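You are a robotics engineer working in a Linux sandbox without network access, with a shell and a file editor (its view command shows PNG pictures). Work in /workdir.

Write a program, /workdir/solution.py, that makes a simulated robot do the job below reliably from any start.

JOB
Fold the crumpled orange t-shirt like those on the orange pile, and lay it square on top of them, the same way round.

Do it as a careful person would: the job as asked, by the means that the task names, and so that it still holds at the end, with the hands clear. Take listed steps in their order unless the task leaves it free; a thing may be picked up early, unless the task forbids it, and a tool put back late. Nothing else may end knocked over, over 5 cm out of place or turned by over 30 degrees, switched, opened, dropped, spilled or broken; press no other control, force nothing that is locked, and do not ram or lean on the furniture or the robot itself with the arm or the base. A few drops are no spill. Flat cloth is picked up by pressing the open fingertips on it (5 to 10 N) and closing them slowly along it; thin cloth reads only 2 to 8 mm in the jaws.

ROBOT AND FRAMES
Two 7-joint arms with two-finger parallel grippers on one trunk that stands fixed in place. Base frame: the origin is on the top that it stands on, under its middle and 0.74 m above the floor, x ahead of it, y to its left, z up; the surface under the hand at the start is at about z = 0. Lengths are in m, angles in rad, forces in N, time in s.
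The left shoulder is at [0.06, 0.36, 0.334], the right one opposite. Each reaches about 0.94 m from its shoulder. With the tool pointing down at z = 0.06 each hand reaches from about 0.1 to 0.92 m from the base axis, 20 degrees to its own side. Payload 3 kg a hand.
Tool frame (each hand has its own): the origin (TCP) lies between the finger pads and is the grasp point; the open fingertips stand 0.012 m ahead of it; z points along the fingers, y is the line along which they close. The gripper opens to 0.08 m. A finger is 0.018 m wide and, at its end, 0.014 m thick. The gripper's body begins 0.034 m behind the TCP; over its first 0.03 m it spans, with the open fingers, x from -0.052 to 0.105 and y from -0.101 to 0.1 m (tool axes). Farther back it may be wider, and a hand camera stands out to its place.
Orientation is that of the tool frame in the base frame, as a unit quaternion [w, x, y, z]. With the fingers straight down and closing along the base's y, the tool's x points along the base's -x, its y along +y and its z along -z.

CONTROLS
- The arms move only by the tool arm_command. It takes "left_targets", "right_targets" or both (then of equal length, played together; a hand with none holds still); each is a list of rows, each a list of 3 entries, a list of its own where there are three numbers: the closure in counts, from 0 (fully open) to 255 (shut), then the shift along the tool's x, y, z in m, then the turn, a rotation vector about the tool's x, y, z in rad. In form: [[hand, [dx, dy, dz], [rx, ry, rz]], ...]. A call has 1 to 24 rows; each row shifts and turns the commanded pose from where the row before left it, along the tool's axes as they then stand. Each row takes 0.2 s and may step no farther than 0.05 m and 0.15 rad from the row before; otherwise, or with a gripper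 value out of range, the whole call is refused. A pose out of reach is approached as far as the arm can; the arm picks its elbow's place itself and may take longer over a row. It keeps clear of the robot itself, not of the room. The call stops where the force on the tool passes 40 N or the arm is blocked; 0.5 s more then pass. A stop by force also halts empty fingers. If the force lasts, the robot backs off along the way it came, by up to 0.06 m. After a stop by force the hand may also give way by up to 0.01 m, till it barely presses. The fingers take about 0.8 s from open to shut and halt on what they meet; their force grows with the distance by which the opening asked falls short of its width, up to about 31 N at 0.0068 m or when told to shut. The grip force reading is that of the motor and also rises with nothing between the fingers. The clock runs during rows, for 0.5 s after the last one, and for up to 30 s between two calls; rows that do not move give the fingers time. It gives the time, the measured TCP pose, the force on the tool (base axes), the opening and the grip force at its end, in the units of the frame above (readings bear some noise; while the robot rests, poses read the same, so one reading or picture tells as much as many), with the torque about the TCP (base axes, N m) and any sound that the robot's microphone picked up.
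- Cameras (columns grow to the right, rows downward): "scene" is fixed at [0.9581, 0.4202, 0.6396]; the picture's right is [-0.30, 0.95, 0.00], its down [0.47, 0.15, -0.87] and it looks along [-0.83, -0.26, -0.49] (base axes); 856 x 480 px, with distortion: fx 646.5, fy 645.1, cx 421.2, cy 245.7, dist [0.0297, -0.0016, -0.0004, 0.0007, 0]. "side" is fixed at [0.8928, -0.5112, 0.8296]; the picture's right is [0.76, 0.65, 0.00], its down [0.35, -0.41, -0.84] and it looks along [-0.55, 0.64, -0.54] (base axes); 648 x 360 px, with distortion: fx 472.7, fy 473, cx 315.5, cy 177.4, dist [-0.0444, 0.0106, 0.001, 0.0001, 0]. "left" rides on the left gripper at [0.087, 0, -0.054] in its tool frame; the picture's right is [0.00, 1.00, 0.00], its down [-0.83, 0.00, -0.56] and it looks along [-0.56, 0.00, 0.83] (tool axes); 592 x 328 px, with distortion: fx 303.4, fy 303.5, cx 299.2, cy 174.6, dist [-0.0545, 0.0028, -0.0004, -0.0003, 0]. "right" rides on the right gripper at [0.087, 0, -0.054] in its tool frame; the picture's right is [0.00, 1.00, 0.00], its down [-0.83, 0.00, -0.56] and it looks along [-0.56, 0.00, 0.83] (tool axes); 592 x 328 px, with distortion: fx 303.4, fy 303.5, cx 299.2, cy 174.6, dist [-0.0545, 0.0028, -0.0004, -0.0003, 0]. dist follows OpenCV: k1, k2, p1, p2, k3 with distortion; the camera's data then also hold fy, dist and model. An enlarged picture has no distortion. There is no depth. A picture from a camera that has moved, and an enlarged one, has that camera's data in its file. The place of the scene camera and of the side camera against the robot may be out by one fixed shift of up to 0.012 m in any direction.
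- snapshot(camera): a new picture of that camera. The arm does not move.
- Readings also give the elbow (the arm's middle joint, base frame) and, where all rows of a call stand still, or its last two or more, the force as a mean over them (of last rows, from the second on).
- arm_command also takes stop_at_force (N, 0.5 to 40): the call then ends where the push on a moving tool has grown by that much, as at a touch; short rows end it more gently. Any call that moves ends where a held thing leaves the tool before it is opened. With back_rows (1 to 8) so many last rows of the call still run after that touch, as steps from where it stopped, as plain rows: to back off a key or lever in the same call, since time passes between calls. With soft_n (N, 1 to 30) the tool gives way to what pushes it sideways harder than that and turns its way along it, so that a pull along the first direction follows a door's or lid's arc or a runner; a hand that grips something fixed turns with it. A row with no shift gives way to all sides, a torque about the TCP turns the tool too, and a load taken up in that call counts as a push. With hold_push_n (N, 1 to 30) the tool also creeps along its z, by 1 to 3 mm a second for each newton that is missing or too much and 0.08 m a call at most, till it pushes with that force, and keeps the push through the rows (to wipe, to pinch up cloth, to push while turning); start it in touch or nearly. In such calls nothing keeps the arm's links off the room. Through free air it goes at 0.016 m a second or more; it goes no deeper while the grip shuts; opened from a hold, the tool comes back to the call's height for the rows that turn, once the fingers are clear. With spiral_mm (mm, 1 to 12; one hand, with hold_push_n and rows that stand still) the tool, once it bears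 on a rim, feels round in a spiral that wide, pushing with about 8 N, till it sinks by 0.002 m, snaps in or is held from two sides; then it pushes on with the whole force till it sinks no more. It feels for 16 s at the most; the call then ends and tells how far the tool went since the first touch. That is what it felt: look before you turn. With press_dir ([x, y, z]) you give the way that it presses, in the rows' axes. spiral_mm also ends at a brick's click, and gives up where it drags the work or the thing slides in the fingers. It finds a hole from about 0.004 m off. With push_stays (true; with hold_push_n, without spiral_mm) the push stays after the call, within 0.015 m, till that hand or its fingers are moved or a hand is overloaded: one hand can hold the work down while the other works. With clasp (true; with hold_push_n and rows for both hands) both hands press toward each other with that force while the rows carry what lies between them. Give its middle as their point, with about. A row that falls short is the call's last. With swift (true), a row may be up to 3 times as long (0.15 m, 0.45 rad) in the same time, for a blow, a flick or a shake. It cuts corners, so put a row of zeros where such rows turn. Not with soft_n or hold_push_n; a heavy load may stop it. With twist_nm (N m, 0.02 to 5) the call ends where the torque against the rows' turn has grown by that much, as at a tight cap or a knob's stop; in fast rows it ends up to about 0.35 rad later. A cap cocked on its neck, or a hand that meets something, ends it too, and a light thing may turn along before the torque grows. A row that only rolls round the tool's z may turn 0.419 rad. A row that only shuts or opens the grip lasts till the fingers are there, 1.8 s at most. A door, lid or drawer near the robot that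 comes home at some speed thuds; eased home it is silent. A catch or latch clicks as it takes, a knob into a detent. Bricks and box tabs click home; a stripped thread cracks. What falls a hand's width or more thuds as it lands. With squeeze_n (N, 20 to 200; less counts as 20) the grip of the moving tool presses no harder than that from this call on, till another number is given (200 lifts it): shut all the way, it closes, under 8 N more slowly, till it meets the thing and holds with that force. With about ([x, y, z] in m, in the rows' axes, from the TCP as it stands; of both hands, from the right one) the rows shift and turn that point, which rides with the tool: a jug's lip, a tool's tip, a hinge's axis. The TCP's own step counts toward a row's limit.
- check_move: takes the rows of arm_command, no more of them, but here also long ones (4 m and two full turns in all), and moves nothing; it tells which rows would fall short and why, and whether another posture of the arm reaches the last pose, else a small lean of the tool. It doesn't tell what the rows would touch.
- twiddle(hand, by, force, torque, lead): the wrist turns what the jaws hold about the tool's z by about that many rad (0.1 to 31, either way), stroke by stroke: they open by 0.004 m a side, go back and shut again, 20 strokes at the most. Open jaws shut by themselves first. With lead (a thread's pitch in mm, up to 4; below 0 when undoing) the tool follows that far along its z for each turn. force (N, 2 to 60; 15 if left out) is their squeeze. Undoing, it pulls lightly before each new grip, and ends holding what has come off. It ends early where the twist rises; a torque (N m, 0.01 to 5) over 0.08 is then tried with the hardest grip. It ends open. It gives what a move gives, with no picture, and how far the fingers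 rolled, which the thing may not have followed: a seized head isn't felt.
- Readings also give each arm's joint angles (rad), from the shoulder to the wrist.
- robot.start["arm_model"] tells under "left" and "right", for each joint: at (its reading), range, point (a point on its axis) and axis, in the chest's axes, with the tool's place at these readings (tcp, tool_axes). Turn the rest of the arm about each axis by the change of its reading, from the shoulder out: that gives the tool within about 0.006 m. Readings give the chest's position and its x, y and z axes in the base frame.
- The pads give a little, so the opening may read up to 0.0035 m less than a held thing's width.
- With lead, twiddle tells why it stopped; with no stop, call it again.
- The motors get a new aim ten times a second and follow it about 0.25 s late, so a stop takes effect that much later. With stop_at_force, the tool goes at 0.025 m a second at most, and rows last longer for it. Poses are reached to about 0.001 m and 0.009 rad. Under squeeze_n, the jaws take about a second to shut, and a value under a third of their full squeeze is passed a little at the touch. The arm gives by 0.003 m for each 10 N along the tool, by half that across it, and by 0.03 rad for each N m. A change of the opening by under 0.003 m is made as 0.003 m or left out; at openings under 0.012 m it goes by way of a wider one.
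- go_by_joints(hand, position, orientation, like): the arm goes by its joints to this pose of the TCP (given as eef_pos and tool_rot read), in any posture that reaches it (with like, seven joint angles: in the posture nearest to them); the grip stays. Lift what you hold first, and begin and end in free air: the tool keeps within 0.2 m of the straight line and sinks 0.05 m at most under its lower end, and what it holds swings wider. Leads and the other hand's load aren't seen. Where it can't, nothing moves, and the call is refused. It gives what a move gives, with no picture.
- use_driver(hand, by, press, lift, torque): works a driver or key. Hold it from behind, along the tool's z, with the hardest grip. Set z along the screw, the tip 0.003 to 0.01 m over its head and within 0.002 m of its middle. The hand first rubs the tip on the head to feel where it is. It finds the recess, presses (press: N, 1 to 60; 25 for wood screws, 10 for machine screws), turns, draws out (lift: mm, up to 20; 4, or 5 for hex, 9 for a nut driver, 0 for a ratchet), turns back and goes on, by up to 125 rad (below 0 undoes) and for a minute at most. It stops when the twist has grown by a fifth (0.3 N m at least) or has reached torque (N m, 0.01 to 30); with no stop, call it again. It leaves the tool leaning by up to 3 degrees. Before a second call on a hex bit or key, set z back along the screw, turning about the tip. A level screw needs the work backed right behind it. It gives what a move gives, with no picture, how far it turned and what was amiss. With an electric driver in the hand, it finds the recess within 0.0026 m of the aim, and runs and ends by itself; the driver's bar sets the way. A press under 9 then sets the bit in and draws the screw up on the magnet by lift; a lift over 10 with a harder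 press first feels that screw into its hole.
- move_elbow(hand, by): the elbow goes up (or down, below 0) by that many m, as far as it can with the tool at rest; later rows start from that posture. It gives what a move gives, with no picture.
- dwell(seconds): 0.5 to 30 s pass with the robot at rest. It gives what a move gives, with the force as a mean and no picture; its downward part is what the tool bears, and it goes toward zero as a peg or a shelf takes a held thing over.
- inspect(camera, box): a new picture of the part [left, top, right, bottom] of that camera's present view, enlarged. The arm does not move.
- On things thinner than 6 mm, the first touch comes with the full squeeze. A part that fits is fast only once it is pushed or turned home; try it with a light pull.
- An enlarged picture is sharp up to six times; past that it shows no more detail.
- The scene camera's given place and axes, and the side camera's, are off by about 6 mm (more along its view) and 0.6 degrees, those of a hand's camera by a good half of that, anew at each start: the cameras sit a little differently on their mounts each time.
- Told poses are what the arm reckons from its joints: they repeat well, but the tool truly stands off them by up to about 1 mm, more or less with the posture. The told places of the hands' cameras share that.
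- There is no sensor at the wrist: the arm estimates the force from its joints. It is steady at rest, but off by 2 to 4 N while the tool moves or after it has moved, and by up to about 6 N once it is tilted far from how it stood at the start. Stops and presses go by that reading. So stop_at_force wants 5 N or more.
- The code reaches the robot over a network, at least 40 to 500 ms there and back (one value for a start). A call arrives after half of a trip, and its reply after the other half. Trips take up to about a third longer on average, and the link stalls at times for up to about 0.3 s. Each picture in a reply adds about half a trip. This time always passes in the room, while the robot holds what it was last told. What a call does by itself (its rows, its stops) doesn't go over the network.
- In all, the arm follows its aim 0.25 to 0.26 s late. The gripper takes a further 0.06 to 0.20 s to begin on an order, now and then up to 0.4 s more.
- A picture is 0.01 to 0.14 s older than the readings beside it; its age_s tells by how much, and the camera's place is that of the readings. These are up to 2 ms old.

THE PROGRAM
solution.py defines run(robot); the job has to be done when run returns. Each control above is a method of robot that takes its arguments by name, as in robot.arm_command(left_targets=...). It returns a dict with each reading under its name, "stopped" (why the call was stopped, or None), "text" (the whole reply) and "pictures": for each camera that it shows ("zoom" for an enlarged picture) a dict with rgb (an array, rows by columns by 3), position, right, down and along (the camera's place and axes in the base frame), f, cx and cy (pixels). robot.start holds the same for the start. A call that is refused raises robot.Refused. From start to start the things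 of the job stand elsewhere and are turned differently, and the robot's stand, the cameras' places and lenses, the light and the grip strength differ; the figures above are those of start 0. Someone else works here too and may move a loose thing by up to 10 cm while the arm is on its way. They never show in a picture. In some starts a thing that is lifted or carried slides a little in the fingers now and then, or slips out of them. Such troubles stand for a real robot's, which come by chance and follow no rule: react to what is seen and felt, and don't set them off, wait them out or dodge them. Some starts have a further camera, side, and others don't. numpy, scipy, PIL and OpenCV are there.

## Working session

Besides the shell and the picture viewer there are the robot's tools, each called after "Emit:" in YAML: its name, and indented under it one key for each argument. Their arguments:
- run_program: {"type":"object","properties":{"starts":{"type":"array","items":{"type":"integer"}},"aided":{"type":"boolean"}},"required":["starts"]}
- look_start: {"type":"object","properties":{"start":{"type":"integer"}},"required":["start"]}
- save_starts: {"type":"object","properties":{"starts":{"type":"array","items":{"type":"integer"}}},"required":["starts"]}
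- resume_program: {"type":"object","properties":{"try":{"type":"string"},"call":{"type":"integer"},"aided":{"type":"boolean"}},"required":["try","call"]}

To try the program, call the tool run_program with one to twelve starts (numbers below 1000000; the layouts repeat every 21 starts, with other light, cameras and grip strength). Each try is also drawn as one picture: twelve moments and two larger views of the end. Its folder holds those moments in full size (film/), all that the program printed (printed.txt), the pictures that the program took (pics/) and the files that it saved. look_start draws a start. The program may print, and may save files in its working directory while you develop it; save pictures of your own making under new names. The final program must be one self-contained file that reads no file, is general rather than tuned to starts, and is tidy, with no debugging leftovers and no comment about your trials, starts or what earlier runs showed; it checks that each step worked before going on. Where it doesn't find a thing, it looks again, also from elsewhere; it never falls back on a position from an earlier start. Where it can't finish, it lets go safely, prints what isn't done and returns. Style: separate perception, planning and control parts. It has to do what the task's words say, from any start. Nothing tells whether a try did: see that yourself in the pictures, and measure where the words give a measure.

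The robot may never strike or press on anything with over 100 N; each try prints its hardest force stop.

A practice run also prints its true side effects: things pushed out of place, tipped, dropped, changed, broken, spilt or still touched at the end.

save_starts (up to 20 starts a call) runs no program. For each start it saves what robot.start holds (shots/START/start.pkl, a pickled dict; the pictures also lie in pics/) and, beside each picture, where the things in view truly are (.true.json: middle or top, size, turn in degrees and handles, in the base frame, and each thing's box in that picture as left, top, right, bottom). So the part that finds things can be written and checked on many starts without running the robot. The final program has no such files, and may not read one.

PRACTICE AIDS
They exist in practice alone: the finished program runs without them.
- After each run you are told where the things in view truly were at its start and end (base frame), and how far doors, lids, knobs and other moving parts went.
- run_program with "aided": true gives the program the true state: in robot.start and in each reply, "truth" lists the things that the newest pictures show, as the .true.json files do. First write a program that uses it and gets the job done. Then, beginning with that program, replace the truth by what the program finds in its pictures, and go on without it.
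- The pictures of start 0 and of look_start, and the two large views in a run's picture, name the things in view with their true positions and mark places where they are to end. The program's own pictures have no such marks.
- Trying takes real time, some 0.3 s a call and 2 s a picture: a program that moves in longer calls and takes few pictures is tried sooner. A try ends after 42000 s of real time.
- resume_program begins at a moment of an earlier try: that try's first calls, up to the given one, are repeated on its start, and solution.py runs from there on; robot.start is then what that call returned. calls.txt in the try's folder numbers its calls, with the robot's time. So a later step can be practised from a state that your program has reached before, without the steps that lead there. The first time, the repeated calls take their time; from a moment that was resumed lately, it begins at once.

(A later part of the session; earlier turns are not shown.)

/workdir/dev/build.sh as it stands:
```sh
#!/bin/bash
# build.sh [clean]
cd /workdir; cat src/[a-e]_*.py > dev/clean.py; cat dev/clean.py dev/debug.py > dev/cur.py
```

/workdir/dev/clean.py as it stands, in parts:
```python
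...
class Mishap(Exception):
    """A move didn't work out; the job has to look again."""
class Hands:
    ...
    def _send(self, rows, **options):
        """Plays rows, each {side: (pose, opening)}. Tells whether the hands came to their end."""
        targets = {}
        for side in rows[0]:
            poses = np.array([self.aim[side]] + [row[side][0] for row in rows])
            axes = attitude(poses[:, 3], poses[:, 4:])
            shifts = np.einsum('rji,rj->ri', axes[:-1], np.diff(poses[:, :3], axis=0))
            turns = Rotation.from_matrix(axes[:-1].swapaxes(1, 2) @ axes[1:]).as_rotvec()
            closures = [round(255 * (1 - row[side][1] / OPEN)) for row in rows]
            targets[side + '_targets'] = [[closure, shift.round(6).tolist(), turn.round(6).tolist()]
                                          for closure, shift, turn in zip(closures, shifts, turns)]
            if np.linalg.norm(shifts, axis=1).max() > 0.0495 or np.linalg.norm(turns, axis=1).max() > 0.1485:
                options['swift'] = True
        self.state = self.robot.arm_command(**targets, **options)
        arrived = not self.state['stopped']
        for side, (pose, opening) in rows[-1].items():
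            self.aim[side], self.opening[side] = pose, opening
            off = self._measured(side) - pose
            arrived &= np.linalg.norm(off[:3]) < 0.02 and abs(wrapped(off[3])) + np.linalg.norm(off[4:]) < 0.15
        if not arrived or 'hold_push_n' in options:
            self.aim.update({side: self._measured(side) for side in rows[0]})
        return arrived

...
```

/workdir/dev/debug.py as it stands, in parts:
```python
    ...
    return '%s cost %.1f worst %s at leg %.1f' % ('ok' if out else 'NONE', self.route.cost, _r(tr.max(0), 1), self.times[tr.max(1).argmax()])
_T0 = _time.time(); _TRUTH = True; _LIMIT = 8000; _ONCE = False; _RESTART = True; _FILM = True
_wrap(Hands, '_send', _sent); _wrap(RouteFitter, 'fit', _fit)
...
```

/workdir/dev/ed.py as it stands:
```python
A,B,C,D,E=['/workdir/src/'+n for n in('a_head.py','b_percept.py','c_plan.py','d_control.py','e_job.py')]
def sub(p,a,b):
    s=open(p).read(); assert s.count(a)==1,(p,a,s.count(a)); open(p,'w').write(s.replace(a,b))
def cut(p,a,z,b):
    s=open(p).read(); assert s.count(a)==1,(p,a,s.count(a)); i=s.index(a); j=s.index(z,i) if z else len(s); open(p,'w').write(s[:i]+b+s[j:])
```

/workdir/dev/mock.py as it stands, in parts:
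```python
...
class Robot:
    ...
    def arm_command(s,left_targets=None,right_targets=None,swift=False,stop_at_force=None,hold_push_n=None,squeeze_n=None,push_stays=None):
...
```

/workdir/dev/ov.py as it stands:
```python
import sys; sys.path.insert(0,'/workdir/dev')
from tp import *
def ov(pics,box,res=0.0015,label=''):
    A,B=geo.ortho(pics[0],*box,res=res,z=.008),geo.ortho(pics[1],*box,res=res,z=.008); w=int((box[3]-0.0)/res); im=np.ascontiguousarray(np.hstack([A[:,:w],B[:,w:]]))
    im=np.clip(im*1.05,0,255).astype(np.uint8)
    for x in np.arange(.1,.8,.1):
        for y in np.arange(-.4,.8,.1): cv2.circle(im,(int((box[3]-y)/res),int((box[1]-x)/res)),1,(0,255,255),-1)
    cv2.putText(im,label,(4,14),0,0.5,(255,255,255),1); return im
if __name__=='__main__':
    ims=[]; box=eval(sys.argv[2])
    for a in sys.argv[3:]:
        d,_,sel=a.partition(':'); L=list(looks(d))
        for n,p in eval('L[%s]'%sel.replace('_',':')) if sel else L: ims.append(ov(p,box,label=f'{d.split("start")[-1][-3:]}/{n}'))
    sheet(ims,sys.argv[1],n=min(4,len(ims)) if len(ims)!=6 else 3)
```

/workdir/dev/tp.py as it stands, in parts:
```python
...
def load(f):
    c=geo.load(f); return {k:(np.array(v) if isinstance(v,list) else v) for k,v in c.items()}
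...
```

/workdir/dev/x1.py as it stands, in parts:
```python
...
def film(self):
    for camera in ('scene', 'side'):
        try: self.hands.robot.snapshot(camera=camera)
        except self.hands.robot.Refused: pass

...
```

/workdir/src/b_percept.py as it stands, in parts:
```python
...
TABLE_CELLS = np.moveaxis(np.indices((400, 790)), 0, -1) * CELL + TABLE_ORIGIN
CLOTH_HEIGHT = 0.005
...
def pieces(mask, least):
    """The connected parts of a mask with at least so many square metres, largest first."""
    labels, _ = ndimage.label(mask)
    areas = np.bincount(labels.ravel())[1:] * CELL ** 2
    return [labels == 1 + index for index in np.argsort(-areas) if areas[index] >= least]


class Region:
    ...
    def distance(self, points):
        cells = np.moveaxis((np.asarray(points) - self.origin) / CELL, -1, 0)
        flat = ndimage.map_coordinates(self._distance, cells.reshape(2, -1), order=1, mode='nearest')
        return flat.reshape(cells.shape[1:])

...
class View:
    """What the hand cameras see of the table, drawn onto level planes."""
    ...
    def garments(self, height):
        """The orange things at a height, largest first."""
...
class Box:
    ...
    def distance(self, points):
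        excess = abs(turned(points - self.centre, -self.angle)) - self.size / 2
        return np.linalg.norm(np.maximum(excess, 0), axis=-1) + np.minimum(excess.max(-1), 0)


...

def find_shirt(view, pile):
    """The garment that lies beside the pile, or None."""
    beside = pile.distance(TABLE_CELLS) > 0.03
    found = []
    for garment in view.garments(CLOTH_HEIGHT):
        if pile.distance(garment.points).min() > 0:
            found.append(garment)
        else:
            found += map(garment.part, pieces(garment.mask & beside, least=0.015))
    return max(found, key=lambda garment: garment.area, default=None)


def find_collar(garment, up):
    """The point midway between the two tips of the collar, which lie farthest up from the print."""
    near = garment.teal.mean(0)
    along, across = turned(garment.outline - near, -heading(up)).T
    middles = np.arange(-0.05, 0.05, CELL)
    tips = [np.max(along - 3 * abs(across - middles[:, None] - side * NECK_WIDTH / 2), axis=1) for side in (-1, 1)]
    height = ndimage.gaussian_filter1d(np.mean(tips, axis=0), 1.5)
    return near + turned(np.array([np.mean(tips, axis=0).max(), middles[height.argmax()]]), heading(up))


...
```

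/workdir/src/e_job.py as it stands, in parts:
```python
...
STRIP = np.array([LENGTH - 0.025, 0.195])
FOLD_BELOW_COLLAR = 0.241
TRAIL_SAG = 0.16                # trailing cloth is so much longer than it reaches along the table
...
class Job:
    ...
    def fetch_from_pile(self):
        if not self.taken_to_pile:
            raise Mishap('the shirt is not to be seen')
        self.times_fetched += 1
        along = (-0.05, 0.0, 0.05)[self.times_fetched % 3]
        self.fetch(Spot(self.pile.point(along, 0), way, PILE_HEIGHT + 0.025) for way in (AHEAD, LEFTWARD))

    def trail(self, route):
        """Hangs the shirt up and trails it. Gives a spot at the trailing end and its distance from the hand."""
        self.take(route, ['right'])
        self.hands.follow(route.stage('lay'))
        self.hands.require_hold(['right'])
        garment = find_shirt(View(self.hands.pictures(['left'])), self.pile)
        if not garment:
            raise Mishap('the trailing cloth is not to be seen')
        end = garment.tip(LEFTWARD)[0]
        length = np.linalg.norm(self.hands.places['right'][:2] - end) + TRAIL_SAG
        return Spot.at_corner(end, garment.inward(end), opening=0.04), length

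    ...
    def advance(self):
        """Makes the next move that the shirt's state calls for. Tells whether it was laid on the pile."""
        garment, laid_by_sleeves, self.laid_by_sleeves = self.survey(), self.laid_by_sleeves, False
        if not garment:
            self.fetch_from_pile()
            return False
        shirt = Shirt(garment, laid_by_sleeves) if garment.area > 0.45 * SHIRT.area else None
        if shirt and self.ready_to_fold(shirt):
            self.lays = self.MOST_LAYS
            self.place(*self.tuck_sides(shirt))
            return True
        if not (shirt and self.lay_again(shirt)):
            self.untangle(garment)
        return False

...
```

View /workdir/pics/o.png

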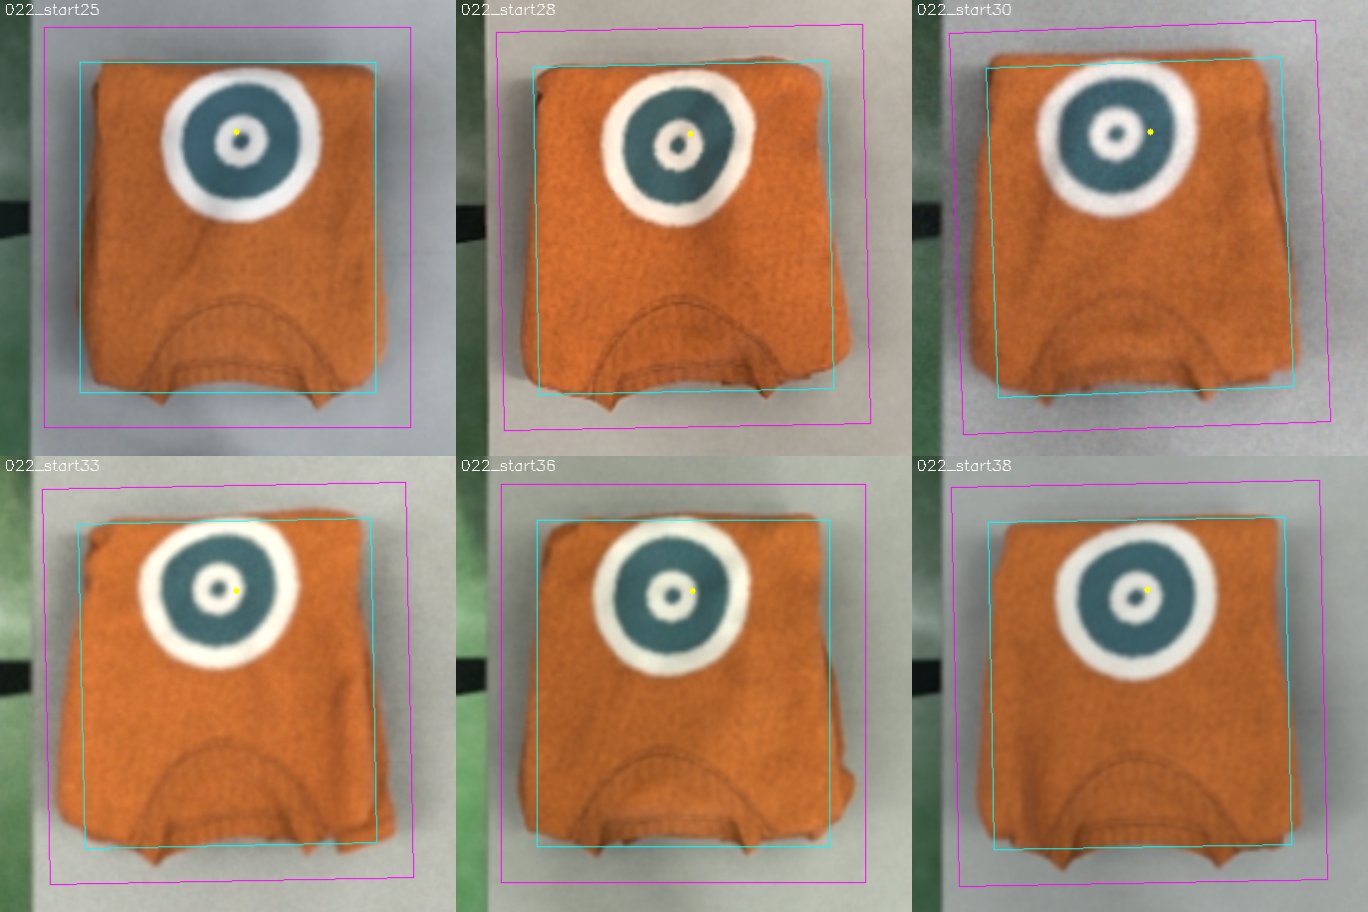

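```bash
cd /workdir; for s in 28 33; do echo == $s; sed -n '/>> fetch/,$p' runs/022_start$s/log.txt | head -60 | cut -c1-190; done; for s in 25 30 36 38; do echo == $s; sed -n '/>> fetch/,/>> survey/p' runs/022_start$s/log.txt | grep -v top_z | grep -v "^        r" | cut -c1-150; done
```

```text
== 28
>> fetch t=212.5
   fit ok cost 0.0 worst [0.1, 0.0, 0.0, 0.0, 0.0, 0.0, 0.0, 0.0] at leg 5.0 cpu 0.4
   _send 14 rows t=218.2 real=4307 ok {}
        l p=[0.366, 0.477, 0.082] F=[-1.4, -1.5, 1.7] w=0.0500 q=[0.9, 0.0, -1.2, 2.9, 0.0, 0.3, -3.5]
        r p=[0.42, -0.38, 0.581] F=[-2.3, -2.6, 0.2] w=0.0800 q=[0.4, -0.4, -0.5, 1.8, 0.2, 2.0, 0.0]
        [{'top_z': 0.082, 'own_corners': [[0.266, 0.404, 0.05], [0.263, 0.525, 0.046], [0.319, 0.452, 0.065], [0.331, 0.499, 0.047]], 'neck': [0.26, 0.48, 0.044]}] cpu 0.0
   _send 5 rows t=224.2 real=4510 SHORT None {'hold_push_n': 7}
        l p=[0.366, 0.478, 0.065] F=[-0.2, -0.5, 5.6] w=0.0020 q=[0.3, 0.1, -0.6, 2.9, 0.2, 0.2, -3.7]
        [{'top_z': 0.089, 'own_corners': [[0.265, 0.41, 0.051], [0.264, 0.525, 0.046], [0.323, 0.465, 0.061], [0.331, 0.5, 0.047]], 'neck': [0.26, 0.482, 0.043]}] cpu 0.1
   _send 9 rows t=226.8 real=4572 ok {}
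        l p=[0.367, 0.477, 0.085] F=[-0.9, 0.0, 1.7] w=0.0650 q=[0.4, -0.0, -0.7, 2.9, -0.1, 0.3, -3.4]
        [{'top_z': 0.082, 'own_corners': [[0.264, 0.401, 0.049], [0.264, 0.524, 0.046], [0.321, 0.451, 0.06], [0.331, 0.495, 0.047]], 'neck': [0.26, 0.48, 0.043]}] cpu 0.0
   _send 5 rows t=229.1 real=4621 ok {'hold_push_n': 10}
        l p=[0.367, 0.477, 0.077] F=[-0.7, -0.9, 1.0] w=0.0000 q=[0.4, 0.0, -0.7, 2.9, 0.0, 0.2, -3.5]
        [{'top_z': 0.082, 'own_corners': [[0.264, 0.401, 0.049], [0.264, 0.524, 0.046], [0.321, 0.451, 0.06], [0.331, 0.495, 0.047]], 'neck': [0.26, 0.481, 0.043]}] cpu 0.0
>> survey t=229.1
   fit ok cost 0.0 worst [0.0, 0.0, 0.0, 0.0, 0.0, 0.0, 0.0, 0.0] at leg 1.0 cpu 0.3
   _send 13 rows t=233.3 real=4658 ok {}
        l p=[0.363, 0.202, 0.64] F=[0.1, 1.4, -2.3] w=0.0800 q=[-0.3, -0.4, 0.5, 1.5, 0.3, 2.3, 0.3]
        r p=[0.363, -0.2, 0.64] F=[1.2, -3.9, 1.7] w=0.0800 q=[0.5, -0.3, -0.1, 1.5, 0.1, 2.2, 0.5]
        [{'top_z': 0.082, 'own_corners': [[0.264, 0.401, 0.049], [0.264, 0.524, 0.046], [0.321, 0.451, 0.06], [0.331, 0.495, 0.047]], 'neck': [0.26, 0.481, 0.043]}] cpu 0.0
   pile [0.364, 0.486] 1.5 [0.241, 0.224] print [0.424, 0.503]
   survey area 0.04 cpu 0.9
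>> untangle t=235.6
>> fetch t=235.6
>> survey t=235.6
   pile [0.364, 0.486] 1.5 [0.241, 0.224] print [0.424, 0.503]
   survey area 0.04 cpu 0.6
>> untangle t=235.6
>> fetch t=235.6
>> survey t=235.6
   pile [0.364, 0.486] 1.5 [0.241, 0.224] print [0.424, 0.503]
   survey area 0.04 cpu 0.7
>> untangle t=235.6
>> fetch t=235.6
>> survey t=235.6
   pile [0.364, 0.486] 1.5 [0.241, 0.224] print [0.424, 0.503]
   survey area 0.04 cpu 0.6
>> untangle t=235.6
>> fetch t=235.6
>> survey t=235.6
   pile [0.364, 0.486] 1.5 [0.241, 0.224] print [0.424, 0.503]
   survey area 0.04 cpu 0.6
>> untangle t=235.6
>> fetch t=235.6
>> survey t=235.6
   pile [0.364, 0.486] 1.5 [0.241, 0.224] print [0.424, 0.503]
   survey area 0.04 cpu 0.5
>> untangle t=235.6
>> fetch t=235.6
>> survey t=235.6
   pile [0.364, 0.486] 1.5 [0.241, 0.224] print [0.424, 0.503]
   survey area 0.04 cpu 0.6
>> untangle t=235.6
>> fetch t=235.6
== 33
>> fetch t=206.8
   fit ok cost 0.3 worst [0.1, 0.0, 0.0, 0.0, 0.0, 0.0, 0.0, 0.0] at leg 5.0 cpu 0.4
   _send 14 rows t=213.8 real=4191 ok {}
        l p=[0.369, 0.43, 0.08] F=[0.0, 1.4, 1.4] w=0.0498 q=[0.6, -0.0, -0.9, 2.9, -0.1, 0.3, -3.3]
        r p=[0.423, -0.38, 0.576] F=[-1.6, -1.1, 1.1] w=0.0800 q=[0.5, -0.4, -0.5, 1.8, 0.2, 2.0, 0.0]
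        [{'top_z': 0.081, 'own_corners': [[0.251, 0.352, 0.054], [0.258, 0.474, 0.049], [0.311, 0.42, 0.056], [0.34, 0.472, 0.05]], 'neck': [0.26, 0.426, 0.049]}] cpu 0.0
   _send 5 rows t=216.1 real=4228 ok {'hold_push_n': 7}
        l p=[0.369, 0.43, 0.076] F=[0.4, 1.8, 2.1] w=0.0000 q=[0.7, 0.0, -0.9, 2.9, 0.0, 0.3, -3.4]
        [{'top_z': 0.081, 'own_corners': [[0.251, 0.352, 0.054], [0.258, 0.474, 0.049], [0.311, 0.42, 0.056], [0.34, 0.472, 0.05]], 'neck': [0.26, 0.426, 0.049]}] cpu 0.0
   _send 9 rows t=218.9 real=4257 ok {}
        l p=[0.37, 0.43, 0.086] F=[0.6, -0.1, 1.2] w=0.0650 q=[0.7, -0.0, -0.9, 2.9, -0.2, 0.3, -3.2]
        [{'top_z': 0.081, 'own_corners': [[0.251, 0.352, 0.054], [0.258, 0.474, 0.049], [0.311, 0.42, 0.056], [0.34, 0.472, 0.05]], 'neck': [0.26, 0.426, 0.049]}] cpu 0.0
   _send 5 rows t=221.4 real=4295 ok {'hold_push_n': 10}
        l p=[0.37, 0.43, 0.077] F=[0.4, -0.2, 1.7] w=0.0000 q=[0.7, 0.0, -0.9, 2.9, -0.0, 0.3, -3.3]
        [{'top_z': 0.081, 'own_corners': [[0.251, 0.352, 0.054], [0.258, 0.474, 0.049], [0.311, 0.42, 0.056], [0.34, 0.472, 0.05]], 'neck': [0.26, 0.426, 0.049]}] cpu 0.0
>> survey t=221.4
   fit ok cost 0.0 worst [0.0, 0.0, 0.0, 0.0, 0.0, 0.0, 0.0, 0.0] at leg 1.0 cpu 0.0
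   _send 13 rows t=225.7 real=4323 ok {}
        l p=[0.364, 0.2, 0.639] F=[1.2, 1.2, 0.4] w=0.0800 q=[-0.0, -0.3, 0.3, 1.5, 0.2, 2.2, 0.4]
        r p=[0.366, -0.201, 0.635] F=[-2.3, -0.3, 0.9] w=0.0800 q=[0.6, -0.3, -0.1, 1.6, 0.1, 2.2, 0.5]
        [{'top_z': 0.081, 'own_corners': [[0.251, 0.352, 0.054], [0.258, 0.474, 0.049], [0.311, 0.42, 0.056], [0.34, 0.472, 0.05]], 'neck': [0.26, 0.426, 0.049]}] cpu 0.0
   pile [0.371, 0.445] 3.3 [0.244, 0.229] print [0.441, 0.451]
   survey area 0.04 cpu 0.6
>> untangle t=227.7
>> fetch t=227.7
>> survey t=227.7
   pile [0.371, 0.445] 3.3 [0.244, 0.229] print [0.441, 0.451]
   survey area 0.04 cpu 0.6
>> untangle t=227.7
>> fetch t=227.7
>> survey t=227.7
   pile [0.371, 0.446] 3.3 [0.243, 0.228] print [0.441, 0.45]
   survey area 0.04 cpu 0.7
>> untangle t=227.7
>> fetch t=227.7
>> survey t=227.7
   pile [0.371, 0.446] 3.3 [0.244, 0.227] print [0.441, 0.45]
   survey area 0.04 cpu 0.7
>> untangle t=227.7
>> fetch t=227.7
>> survey t=227.7
   pile [0.371, 0.445] 3.3 [0.244, 0.229] print [0.441, 0.45]
   survey area 0.04 cpu 0.7
>> untangle t=227.7
>> fetch t=227.7
>> survey t=227.7
   pile [0.371, 0.446] 3.3 [0.244, 0.229] print [0.441, 0.45]
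   survey area 0.04 cpu 0.7
>> untangle t=227.7
>> fetch t=227.7
>> survey t=227.7
   pile [0.371, 0.446] 3.3 [0.243, 0.228] print [0.441, 0.451]
   survey area 0.04 cpu 0.5
>> untangle t=227.7
>> fetch t=227.7
== 25
>> fetch t=200.8
   fit ok cost 3.1 worst [0.3, 0.0, 0.0, 0.0, 0.0, 0.0, 0.0, 0.0] at leg 4.0 cpu 0.4
   _send 8 rows t=204.1 real=3947 ok {}
        l p=[0.322, 0.327, 0.086] F=[-2.1, -1.0, 0.0] w=0.0500 q=[0.0, -0.1, 0.1, 2.9, 0.1, 0.6, 0.0]
   _send 5 rows t=206.9 real=4045 SHORT None {'hold_push_n': 7}
        l p=[0.314, 0.327, 0.066] F=[1.7, 0.0, 5.1] w=0.0088 q=[0.0, 0.0, 0.1, 2.9, 0.1, 0.5, 0.0]
   _send 8 rows t=209.3 real=4129 ok {}
        l p=[0.41, 0.327, 0.498] F=[-0.8, -0.3, -1.9] w=0.0085 q=[0.0, -0.6, 0.0, 2.2, 0.0, 1.5, 0.0]
   _send 12 rows t=212.4 real=4222 ok {}
        l p=[0.42, -0.177, 0.056] F=[0.5, 0.4, -1.0] w=0.0085 q=[0.6, 0.8, 0.4, 1.8, -0.5, 0.7, 1.2]
   _send 9 rows t=220.4 real=4384 ok {}
        l p=[0.363, 0.198, 0.638] F=[0.1, -0.1, -0.8] w=0.0799 q=[0.1, -0.3, 0.2, 1.5, 0.2, 2.2, 0.4]
>> survey t=220.4
== 30
>> fetch t=242.1
   fit ok cost 0.3 worst [0.1, 0.0, 0.0, 0.0, 0.0, 0.0, 0.0, 0.0] at leg 4.0 cpu 0.3
   _send 8 rows t=245.3 real=4774 ok {}
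        l p=[0.374, 0.384, 0.085] F=[1.1, 1.2, 2.7] w=0.0500 q=[-0.2, -0.0, 0.1, 2.9, -0.0, 0.4, -0.0]
   _send 5 rows t=247.5 real=4798 ok {'hold_push_n': 7}
        l p=[0.374, 0.384, 0.08] F=[1.5, -0.4, 1.6] w=0.0000 q=[-0.2, -0.0, 0.1, 2.9, -0.0, 0.3, -0.0]
   _send 9 rows t=249.9 real=4822 ok {}
        l p=[0.375, 0.384, 0.085] F=[0.2, -0.1, 1.2] w=0.0649 q=[-0.2, -0.0, 0.1, 2.9, -0.0, 0.4, -0.1]
   _send 5 rows t=256.3 real=4992 SHORT None {'hold_push_n': 10}
        l p=[0.374, 0.383, 0.064] F=[-0.2, 0.1, 9.1] w=0.0065 q=[-0.2, 0.1, 0.1, 2.9, -0.1, 0.3, -0.0]
   _send 8 rows t=258.5 real=5084 ok {}
        l p=[0.436, 0.385, 0.497] F=[-1.0, 0.5, -1.9] w=0.0048 q=[-0.1, -0.6, 0.0, 2.2, 0.0, 1.5, -0.1]
   _send 12 rows t=261.6 real=5151 ok {}
        l p=[0.418, -0.12, 0.057] F=[-0.8, -0.2, 0.8] w=0.0048 q=[0.4, 0.7, 0.5, 2.0, -0.5, 0.6, 1.3]
   _send 9 rows t=264.6 real=5181 ok {}
        l p=[0.361, 0.2, 0.636] F=[1.2, 0.1, -0.6] w=0.0799 q=[-0.1, -0.3, 0.3, 1.6, 0.2, 2.2, 0.3]
>> survey t=264.6
== 36
>> fetch t=211.2
   fit ok cost 0.4 worst [0.1, 0.0, 0.0, 0.0, 0.0, 0.0, 0.0, 0.0] at leg 4.0 cpu 0.2
   _send 8 rows t=215.3 real=3999 ok {}
        l p=[0.373, 0.378, 0.086] F=[-2.7, 0.5, -0.7] w=0.0499 q=[-0.1, -0.0, -0.0, 2.9, -0.0, 0.4, -0.0]
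   _send 5 rows t=218.7 real=4113 SHORT None {'hold_push_n': 7}
        l p=[0.37, 0.378, 0.063] F=[-0.2, -1.0, 7.4] w=0.0075 q=[-0.1, 0.1, -0.0, 2.9, -0.0, 0.3, -0.0]
   _send 8 rows t=221.1 real=4185 ok {}
        l p=[0.437, 0.378, 0.497] F=[-2.3, 0.3, -1.0] w=0.0070 q=[-0.0, -0.6, -0.0, 2.2, -0.0, 1.5, -0.0]
   _send 12 rows t=224.3 real=4263 ok {}
        l p=[0.419, -0.127, 0.056] F=[-1.2, 2.0, 0.2] w=0.0070 q=[0.5, 0.7, 0.4, 2.0, -0.5, 0.6, 1.2]
   _send 9 rows t=227.3 real=4300 ok {}
        l p=[0.364, 0.199, 0.638] F=[-0.1, 1.0, -3.7] w=0.0801 q=[0.1, -0.3, 0.2, 1.6, 0.2, 2.2, 0.4]
>> survey t=227.3
== 38
>> fetch t=213.7
   fit ok cost 0.5 worst [0.2, 0.0, 0.0, 0.0, 0.0, 0.0, 0.0, 0.0] at leg 4.0 cpu 0.5
   _send 8 rows t=217.8 real=4319 ok {}
        l p=[0.368, 0.383, 0.086] F=[1.4, 1.2, -0.9] w=0.0502 q=[-0.1, -0.0, -0.0, 2.9, -0.0, 0.4, -0.0]
   _send 5 rows t=221.1 real=4407 SHORT None {'hold_push_n': 7}
        l p=[0.366, 0.383, 0.064] F=[0.4, 0.8, 5.7] w=0.0023 q=[-0.1, 0.1, -0.0, 2.9, -0.0, 0.3, -0.0]
   _send 9 rows t=223.7 real=4477 ok {}
        l p=[0.366, 0.382, 0.084] F=[-0.1, -0.1, -1.0] w=0.0646 q=[-0.1, -0.0, -0.0, 2.9, -0.0, 0.4, -0.0]
   _send 5 rows t=227.7 real=4590 SHORT None {'hold_push_n': 10}
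        l p=[0.364, 0.381, 0.061] F=[-0.1, -1.3, 11.3] w=0.0084 q=[-0.1, 0.1, -0.0, 2.9, -0.0, 0.3, -0.1]
   _send 8 rows t=230.1 real=4657 ok {}
        l p=[0.433, 0.38, 0.496] F=[-0.3, 0.7, -2.0] w=0.0084 q=[-0.0, -0.6, -0.0, 2.2, -0.0, 1.5, -0.0]
   _send 12 rows t=233.3 real=4733 ok {}
        l p=[0.421, -0.122, 0.053] F=[0.5, -0.1, 0.0] w=0.0084 q=[0.5, 0.7, 0.4, 2.0, -0.5, 0.6, 1.3]
   _send 9 rows t=236.4 real=4778 ok {}
        l p=[0.363, 0.198, 0.635] F=[0.1, 1.2, -0.6] w=0.0802 q=[0.1, -0.3, 0.2, 1.6, 0.2, 2.2, 0.4]
>> survey t=236.4
```

```bash
cd /workdir; ls runs/022_start28/pics | tail -30 | tr '\n' ' '; ls runs/022_start28/film
```

```text
103_right.json 103_right.png 104_left.json 104_left.png 105_right.json 105_right.png 106_left.json 106_left.png 107_right.json 107_right.png 108_left.json 108_left.png 109_right.json 109_right.png 110_left.json 110_left.png 111_right.json 111_right.png 112_left.json 112_left.png 113_right.json 113_right.png 114_left.json 114_left.png 115_right.json 115_right.png 116_left.json 116_left.png 117_right.json 117_right.png 00_0s.png
01_15s.png
02_40s.png
03_57s.png
04_72s.png
05_94s.png
06_112s.png
07_141s.png
08_160s.png
09_181s.png
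10_218s.png
11_246s.png
```

```bash
cd /workdir; python3 dev/ov.py pics/o.png "(.07,.87,-.7,.8)" runs/022_start28:104_105 2>&1 | tail -2; python3 - <<'EOF'
import sys; sys.path.insert(0,'/workdir/dev')
from tp import *
v=View([load('/workdir/runs/022_start28/pics/104_left.png'),load('/workdir/runs/022_start28/pics/105_right.png')])
for g in v.garments(CLOTH_HEIGHT): print(g.centre.round(3), round(g.area,4))
EOF
```

```text
             ~~~^^^
IndexError: list index out of range
[0.364 0.499] 0.0547
[ 0.119 -0.629] 0.0068
```

View /workdir/runs/022_start28/pics/104_left.png

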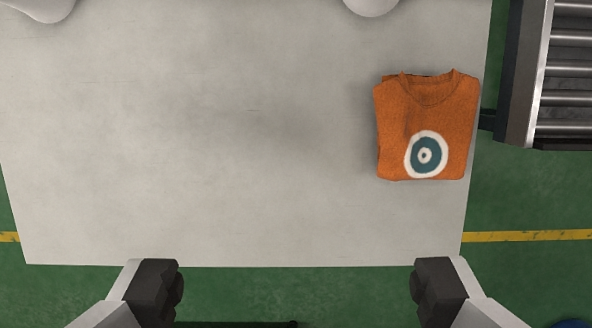

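View /workdir/runs/022_start28/pics/105_right.png

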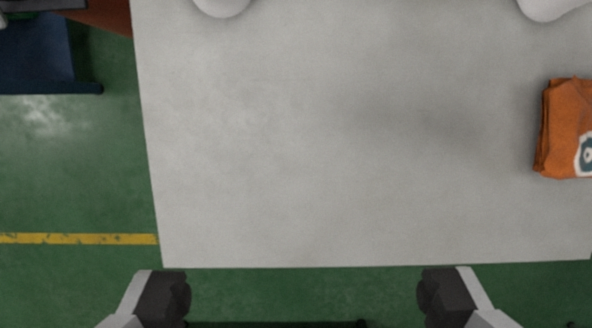

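```bash
cd /workdir; PYTHONPATH=dev python3 - <<'EOF'
from ed import *
cut(B,"def find_shirt(view, pile):","def find_collar(",'''def find_shirt(view, pile, least=0.015):
    """The largest garment that lies beside the pile, or None."""
    beside = pile.distance(TABLE_CELLS) > 0.03
    found = []
    for garment in view.garments(CLOTH_HEIGHT):
        if pile.distance(garment.points).min() <= 0:
            found += map(garment.part, pieces(garment.mask & beside, least))
        elif garment.area >= least:
            found.append(garment)
    return max(found, key=lambda garment: garment.area, default=None)


''')
sub(E,"""        if not self.taken_to_pile:
            raise Mishap('the shirt is not to be seen')
        self.times_fetched += 1
""","""        self.times_fetched += 1
""")
sub(E,"PILE_HEIGHT + 0.025) for way","PILE_HEIGHT + 0.008) for way")
sub(E,"""        if not garment:
            self.fetch_from_pile()
            return False
        shirt =""","""        if not garment:
            if not self.taken_to_pile:
                raise Mishap('the shirt is not to be seen')
            return True
        shirt =""")
sub(E,"Tells whether it was laid on the pile.","Tells whether it is on the pile now.")
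sub(E,"FOLD_BELOW_COLLAR = 0.241","FOLD_BELOW_COLLAR = 0.237")
sub(D,"""        self.state = self.robot.arm_command(**targets, **options)
""","""        try:
            self.state = self.robot.arm_command(**targets, **options)
        except self.robot.Refused as refusal:
            raise Mishap(f'the robot refuses a move: {refusal}') from refusal
""")
EOF
sed -i 's/_RESTART = True/_RESTART = False/; s/_LIMIT = 8000/_LIMIT = 14000/' dev/debug.py; dev/build.sh; python3 - <<'EOF'
import sys,glob; sys.path.insert(0,'/workdir/dev')
from tp import *
for d in sorted(glob.glob('/workdir/runs/02[12]_start*')):
    A=[]
    for f in sorted(glob.glob(d+'/pics/*_left.png')):
        c=load(f)
        if c['position'][1]>.3 and c['along'][1]<-.2:
            g=View([c]).garments(CLOTH_HEIGHT); A.append([round(x.area,3) for x in g if x.centre[1]<.2])
    print(d[-11:],A)
EOF
```

```text
021_start26 [[0.083], [0.086], [0.071]]
021_start27 [[0.085], [0.086]]
021_start31 [[0.081], [0.081]]
021_start44 [[0.093], [0.08]]
021_start55 [[0.095], [0.085]]
021_start62 [[0.089], [0.094]]
022_start25 [[0.084], [0.08], [0.079], [0.078]]
022_start28 [[0.093], [0.091]]
022_start30 [[0.088], [0.08], [0.08], [0.075], [0.105], [0.091], [0.08], [0.072]]
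022_start33 [[0.086], [0.081]]
022_start36 [[0.094], [0.084], [0.086], [0.084], [0.078], [0.075]]
022_start38 [[0.089], [0.077], [0.082], [0.086]]
```

```bash
cd /workdir; python3 dev/runlocal.py 9 -o /workdir/local/flat -k "dict(bendk=.006,layers=1,h=.014,flat=(.42,-.05,2.2,True))" 2>&1 | tail -3; cat local/flat/9/printed.txt | head; cp dev/clean.py solution.py; cp dev/clean.py dev/solution_023.py; rm -rf dev/src_023; cp -r src dev/src_023; python3 -c "
import solution; print([s%21 for s in (218,4529,17005,333,90025,506)])"
```

```text
                                                                                ^^^^^^^^^^^^^^^^^^^^^^^^^^^^^^^^^^^^^^^^^^^
RuntimeError: shirt lost or time up

Starting over: on the pile it sticks out by 0.031 m and its print is off by 0.009 m
Setback: the right hand holds no cloth
Setback: the trailing cloth is not to be seen
^^^^^^^^^
  File "/workdir/dev/mock.py", line 205, in go_by_joints
    json.dumps([position,orientation,like]); s.begin(); h=s.H[hand]; R=Rot.from_quat(np.roll(orientation,-1)).as_matrix(); p=np.array(position)
                                             ~~~~~~~^^
  File "/workdir/dev/mock.py", line 162, in begin
    if s.c.x[:,2].max()<-.3 or np.ptp(s.c.x[:,:3],axis=0).max()<.08 or s.t>400: raise RuntimeError('shirt lost or time up')
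                                                                                ^^^^^^^^^^^^^^^^^^^^^^^^^^^^^^^^^^^^^^^^^^^
[8, 14, 16, 18, 19, 2]
```

Emit:
run_program:
  starts: [218,4529,17005,333,90025,506]
  aided: false

```text
start 218: the program ran to its end; ended at 379 s after 120 calls; force stops 0; side effects: none; picture: runs/023_start218/film.png
truly, at the start (base frame, m): orange t-shirt middle [0.298, 0.077, 0.032], its own corners (two of the hem, then the upper outer ends) [[0.249, 0.114, 0.002], [0.302, 0.06, 0.001], [0.304, -0.035, 0.007], [0.238, 0.032, 0.013]], the middle of its top edge [0.304, -0.045, 0.004], 19% lying open; folded orange t-shirt middle [0.369, 0.478, 0.031], turned 91.0 degrees; folded orange t-shirt middle [0.371, 0.486, 0.01], turned 89.0 degrees
truly, at the end (base frame, m): orange t-shirt middle [0.381, 0.478, 0.056], its own corners (two of the hem, then the upper outer ends) [[0.264, 0.376, 0.037], [0.269, 0.53, 0.049], [0.304, 0.467, 0.061], [0.348, 0.486, 0.055]], the middle of its top edge [0.272, 0.467, 0.054], 27% lying open
truly, parts that move: shrink tunnel roller turns from 0 (shut) to 360 (open) degrees: 0 at the start, 0 to 0 on the way, 0 at the end; shrink tunnel roller turns from 0 (shut) to 360 (open) degrees: 0 at the start, 0 to 0 on the way, 0 at the end; shrink tunnel roller turns from 0 (shut) to 360 (open) degrees: 0 at the start, 0 to 0 on the way, 0 at the end; shrink tunnel roller turns from 0 (shut) to 360 (open) degrees: 0 at the start, 0 to 0 on the way, 0 at the end; shrink tunnel roller turns from 0 (shut) to 360 (open) degrees: 0 at the start, 0 to 0 on the way, 0 at the end
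The shirt lies folded on its pile.

start 4529: the program ran to its end; ended at 187 s after 65 calls; force stops 1, the hardest at 43 N; side effects: none; picture: runs/023_start4529/film.png
truly, at the start (base frame, m): orange t-shirt middle [0.354, 0.078, 0.032], its own corners (two of the hem, then the upper outer ends) [[0.301, 0.109, 0.002], [0.36, 0.061, 0.001], [0.372, -0.033, 0.007], [0.299, 0.027, 0.013]], the middle of its top edge [0.373, -0.043, 0.004], 19% lying open; folded orange t-shirt middle [0.369, 0.478, 0.031], turned 91.0 degrees; folded orange t-shirt middle [0.371, 0.486, 0.01], turned 89.0 degrees
truly, at the end (base frame, m): orange t-shirt middle [0.381, 0.48, 0.055], its own corners (two of the hem, then the upper outer ends) [[0.263, 0.415, 0.052], [0.256, 0.526, 0.053], [0.332, 0.426, 0.061], [0.349, 0.497, 0.057]], the middle of its top edge [0.266, 0.484, 0.048], 27% lying open
truly, parts that move: air compressor power switch turns from 0 (shut) to 50 (open) degrees: -0 at the start, -0 to -0 on the way, -0 at the end; shrink tunnel roller turns from 0 (shut) to 360 (open) degrees: 0 at the start, 0 to 0 on the way, 0 at the end; shrink tunnel roller turns from 0 (shut) to 360 (open) degrees: 0 at the start, 0 to 0 on the way, 0 at the end; shrink tunnel roller turns from 0 (shut) to 360 (open) degrees: 0 at the start, 0 to 0 on the way, 0 at the end; shrink tunnel roller turns from 0 (shut) to 360 (open) degrees: 0 at the start, 0 to 0 on the way, 0 at the end; shrink tunnel roller turns from 0 (shut) to 360 (open) degrees: 0 at the start, 0 to 0 on the way, 0 at the end
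The shirt lies folded on its pile.

start 17005: the program ran to its end; ended at 161 s after 59 calls; force stops 0; side effects: none; picture: runs/023_start17005/film.png
truly, at the start (base frame, m): orange t-shirt middle [0.332, 0.015, 0.032], its own corners (two of the hem, then the upper outer ends) [[0.299, 0.067, 0.002], [0.329, -0.002, 0.001], [0.297, -0.092, 0.007], [0.259, -0.005, 0.013]], the middle of its top edge [0.294, -0.101, 0.004], 19% lying open; folded orange t-shirt middle [0.369, 0.378, 0.031], turned 91.0 degrees; folded orange t-shirt middle [0.371, 0.386, 0.01], turned 89.0 degrees
truly, at the end (base frame, m): orange t-shirt middle [0.376, 0.391, 0.056], its own corners (two of the hem, then the upper outer ends) [[0.296, 0.33, 0.048], [0.279, 0.426, 0.053], [0.296, 0.36, 0.073], [0.316, 0.437, 0.055]], the middle of its top edge [0.27, 0.396, 0.045], 26% lying open
truly, parts that move: shrink tunnel roller turns from 0 (shut) to 360 (open) degrees: 0 at the start, 0 to 0 on the way, 0 at the end; shrink tunnel roller turns from 0 (shut) to 360 (open) degrees: 0 at the start, 0 to 0 on the way, 0 at the end; shrink tunnel roller turns from 0 (shut) to 360 (open) degrees: 0 at the start, 0 to 0 on the way, 0 at the end; shrink tunnel roller turns from 0 (shut) to 360 (open) degrees: 0 at the start, 0 to 0 on the way, 0 at the end
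The shirt lies folded on its pile.

start 333: the program ran to its end; ended at 721 s after 218 calls; force stops 1, the hardest at 46 N; side effects: none; picture: runs/023_start333/film.png
truly, at the start (base frame, m): orange t-shirt middle [0.334, 0.013, 0.032], its own corners (two of the hem, then the upper outer ends) [[0.314, 0.072, 0.002], [0.328, -0.003, 0.001], [0.276, -0.083, 0.007], [0.259, 0.01, 0.013]], the middle of its top edge [0.271, -0.091, 0.004], 19% lying open; folded orange t-shirt middle [0.369, 0.378, 0.031], turned 91.0 degrees; folded orange t-shirt middle [0.371, 0.386, 0.01], turned 89.0 degrees
truly, at the end (base frame, m): orange t-shirt middle [0.382, 0.385, 0.055], its own corners (two of the hem, then the upper outer ends) [[0.252, 0.322, 0.05], [0.267, 0.433, 0.056], [0.314, 0.368, 0.058], [0.342, 0.392, 0.047]], the middle of its top edge [0.27, 0.38, 0.058], 28% lying open
truly, parts that move: shrink tunnel roller turns from 0 (shut) to 360 (open) degrees: 0 at the start, 0 to 0 on the way, 0 at the end; shrink tunnel roller turns from 0 (shut) to 360 (open) degrees: 0 at the start, 0 to 0 on the way, 0 at the end; shrink tunnel roller turns from 0 (shut) to 360 (open) degrees: 0 at the start, 0 to 0 on the way, 0 at the end; shrink tunnel roller turns from 0 (shut) to 360 (open) degrees: 0 at the start, 0 to 0 on the way, 0 at the end; shrink tunnel roller turns from 0 (shut) to 360 (open) degrees: 0 at the start, 0 to 0 on the way, 0 at the end
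Starting over: on the pile it sticks out by 0.025 m and its print is off by 0.012 m
Setback: stopped in row 1 (right hand): the force on the tool passed its limit at 46 N (the readings are from after the stop); the commanded pose is now the measured one
The shirt lies folded on its pile.

start 90025: the program ran to its end; ended at 182 s after 62 calls; force stops 0; side effects: none; picture: runs/023_start90025/film.png
truly, at the start (base frame, m): orange t-shirt middle [0.278, 0.015, 0.032], its own corners (two of the hem, then the upper outer ends) [[0.26, 0.074, 0.002], [0.271, -0.001, 0.001], [0.216, -0.079, 0.007], [0.202, 0.015, 0.013]], the middle of its top edge [0.21, -0.086, 0.004], 19% lying open; folded orange t-shirt middle [0.369, 0.378, 0.031], turned 91.0 degrees; folded orange t-shirt middle [0.371, 0.386, 0.01], turned 89.0 degrees
truly, at the end (base frame, m): orange t-shirt middle [0.377, 0.384, 0.055], its own corners (two of the hem, then the upper outer ends) [[0.288, 0.322, 0.056], [0.268, 0.438, 0.045], [0.318, 0.339, 0.075], [0.322, 0.412, 0.055]], the middle of its top edge [0.267, 0.395, 0.043], 26% lying open
truly, parts that move: shrink tunnel roller turns from 0 (shut) to 360 (open) degrees: 0 at the start, 0 to 0 on the way, 0 at the end; shrink tunnel roller turns from 0 (shut) to 360 (open) degrees: 0 at the start, 0 to 0 on the way, 0 at the end; shrink tunnel roller turns from 0 (shut) to 360 (open) degrees: 0 at the start, 0 to 0 on the way, 0 at the end; shrink tunnel roller turns from 0 (shut) to 360 (open) degrees: 0 at the start, 0 to 0 on the way, 0 at the end
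The shirt lies folded on its pile.

start 506: the program ran to its end; ended at 270 s after 85 calls; force stops 0; side effects: none; picture: runs/023_start506/film.png
truly, at the start (base frame, m): orange t-shirt middle [0.361, 0.187, 0.032], its own corners (two of the hem, then the upper outer ends) [[0.305, 0.213, 0.002], [0.368, 0.171, 0.001], [0.391, 0.079, 0.007], [0.311, 0.131, 0.013]], the middle of its top edge [0.392, 0.07, 0.004], 19% lying open; folded orange t-shirt middle [0.369, 0.578, 0.031], turned 91.0 degrees; folded orange t-shirt middle [0.371, 0.586, 0.01], turned 89.0 degrees
truly, at the end (base frame, m): orange t-shirt middle [0.382, 0.566, 0.057], its own corners (two of the hem, then the upper outer ends) [[0.272, 0.464, 0.045], [0.286, 0.636, 0.044], [0.344, 0.544, 0.053], [0.317, 0.518, 0.054]], the middle of its top edge [0.258, 0.577, 0.043], 29% lying open
truly, parts that move: shrink tunnel roller turns from 0 (shut) to 360 (open) degrees: 0 at the start, 0 to 0 on the way, 0 at the end; shrink tunnel roller turns from 0 (shut) to 360 (open) degrees: 0 at the start, 0 to 0 on the way, 0 at the end; shrink tunnel roller turns from 0 (shut) to 360 (open) degrees: 0 at the start, 0 to 0 on the way, 0 at the end; shrink tunnel roller turns from 0 (shut) to 360 (open) degrees: 0 at the start, 0 to 0 on the way, 0 at the end; shrink tunnel roller turns from 0 (shut) to 360 (open) degrees: 0 at the start, 0 to 0 on the way, 0 at the end
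The shirt lies folded on its pile.
```

```bash
cd /workdir; python3 dev/pk.py runs/023_start218 runs/023_start4529 runs/023_start17005 runs/023_start333 runs/023_start90025 runs/023_start506; head -5 runs/023_start333/calls.txt | cut -c1-250; grep -n -i "stop\|N)" runs/023_start333/calls.txt runs/023_start4529/calls.txt | cut -c1-260 | head -20
```

```text
23_start218 pile [0.372 0.475] -0.0 [0.228 0.206] left [112, 117, 108, 102, 96] right [112, 119, 110, 98, 92] near [99, 107, 103, 105, 103] far [115, 115, 118, 120, 118]
3_start4529 pile [0.371 0.478] 1.5 [0.228 0.205] left [104, 105, 101, 98, 95] right [105, 105, 98, 93, 88] near [111, 113, 105, 114, 107] far [119, 118, 118, 117, 112]
_start17005 pile [0.377 0.382] 1.4 [0.232 0.209] left [122, 117, 109, 100, 93] right [93, 100, 100, 95, 90] near [111, 105, 107, 110, 108] far [126, 126, 123, 117, 113]
23_start333 pile [0.373 0.379] 1.2 [0.228 0.203] left [120, 124, 117, 107, 97] right [89, 103, 101, 96, 96] near [105, 107, 104, 119, 108] far [120, 120, 119, 118, 117]
23_start333 pile [0.373 0.379] 1.2 [0.228 0.203] left [116, 118, 111, 105, 99] right [93, 109, 101, 94, 90] near [111, 115, 106, 109, 116] far [114, 116, 119, 120, 119]
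_start90025 pile [0.374 0.378] -0.0 [0.228 0.204] left [118, 118, 105, 97, 93] right [93, 99, 93, 87, 87] near [105, 103, 103, 105, 103] far [120, 120, 120, 115, 108]
23_start506 pile [0.371 0.579] 2.5 [0.23  0.205] left [88, 99, 97, 98, 103] right [113, 119, 121, 119, 117] near [99, 112, 106, 118, 108] far [114, 119, 119, 117, 117]
1 1.5 s arm_command
2 1.8 s snapshot
3 2.1 s snapshot
4 7.0 s arm_command
5 9.9 s arm_command
```

View /workdir/pics/o.png

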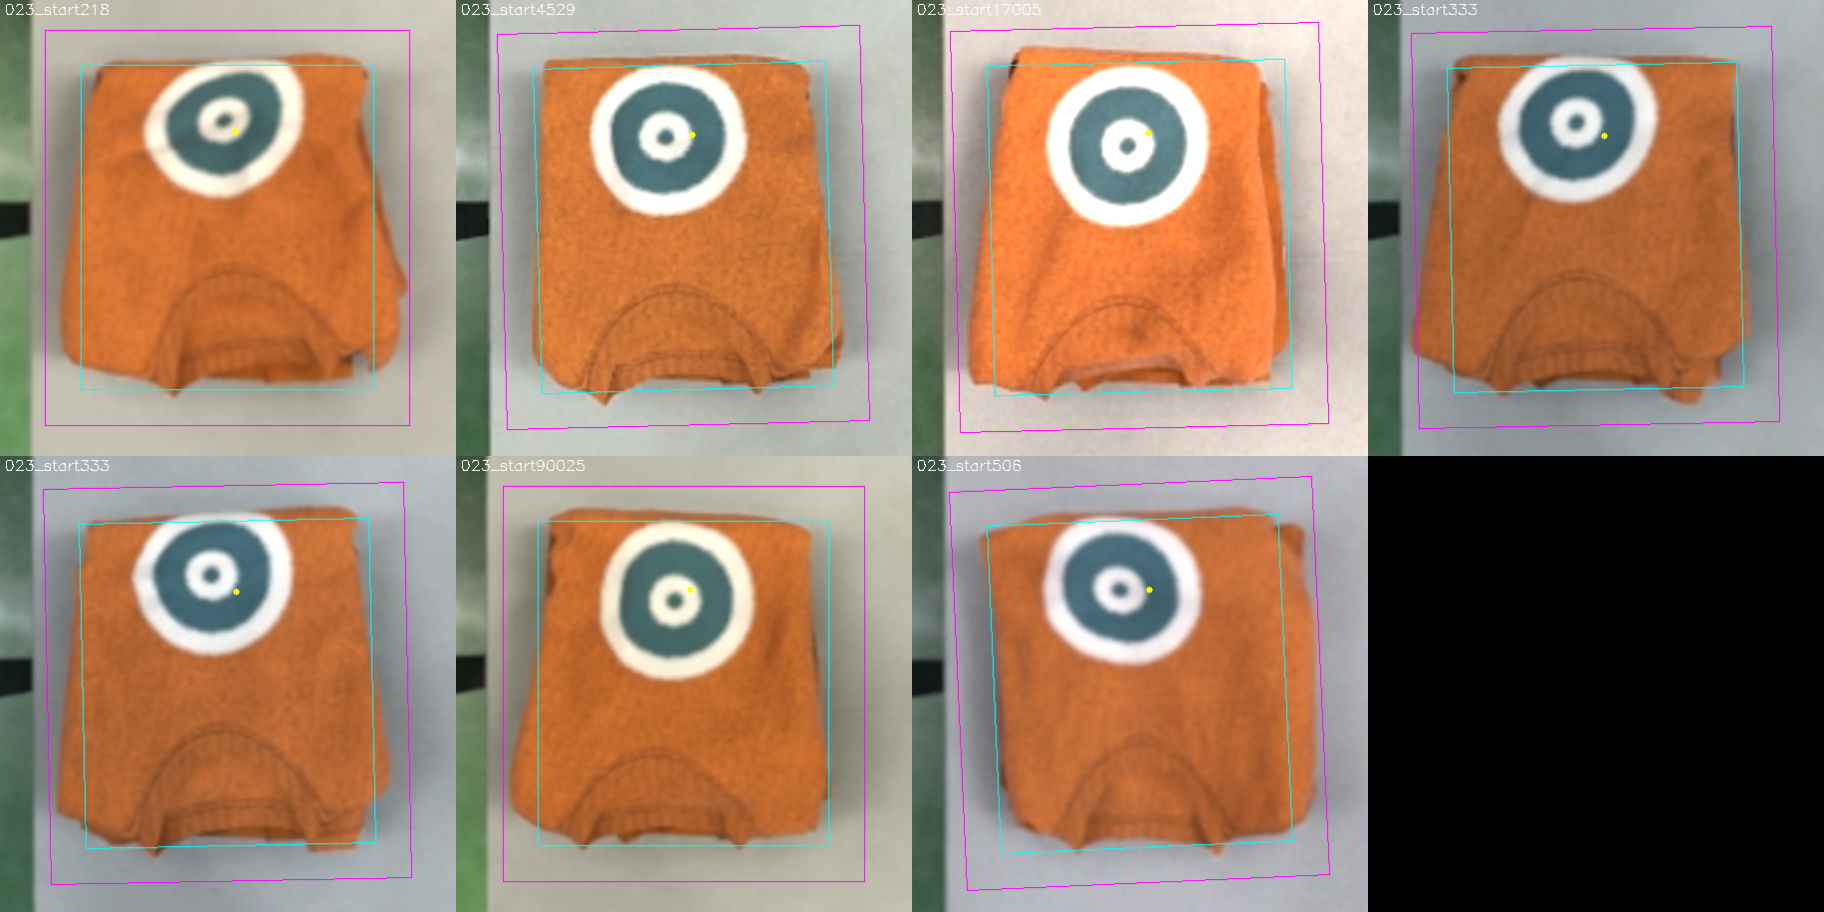

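```bash
cd /workdir; ls runs/023_start218 runs/023_start218/film; python3 -c "
from PIL import Image
print(Image.open('runs/023_start218/film.png').size, Image.open('runs/023_start218/film/'+sorted(__import__('os').listdir('runs/023_start218/film'))[-1]).size)"
```

```text
runs/023_start218:
calls.txt
film
film.png
pics
printed.txt
solution.py

runs/023_start218/film:
00_0s.png
01_22s.png
02_43s.png
03_70s.png
04_87s.png
05_115s.png
06_153s.png
07_186s.png
08_224s.png
09_277s.png
10_333s.png
11_379s.png
(1280, 1000) (640, 400)
```

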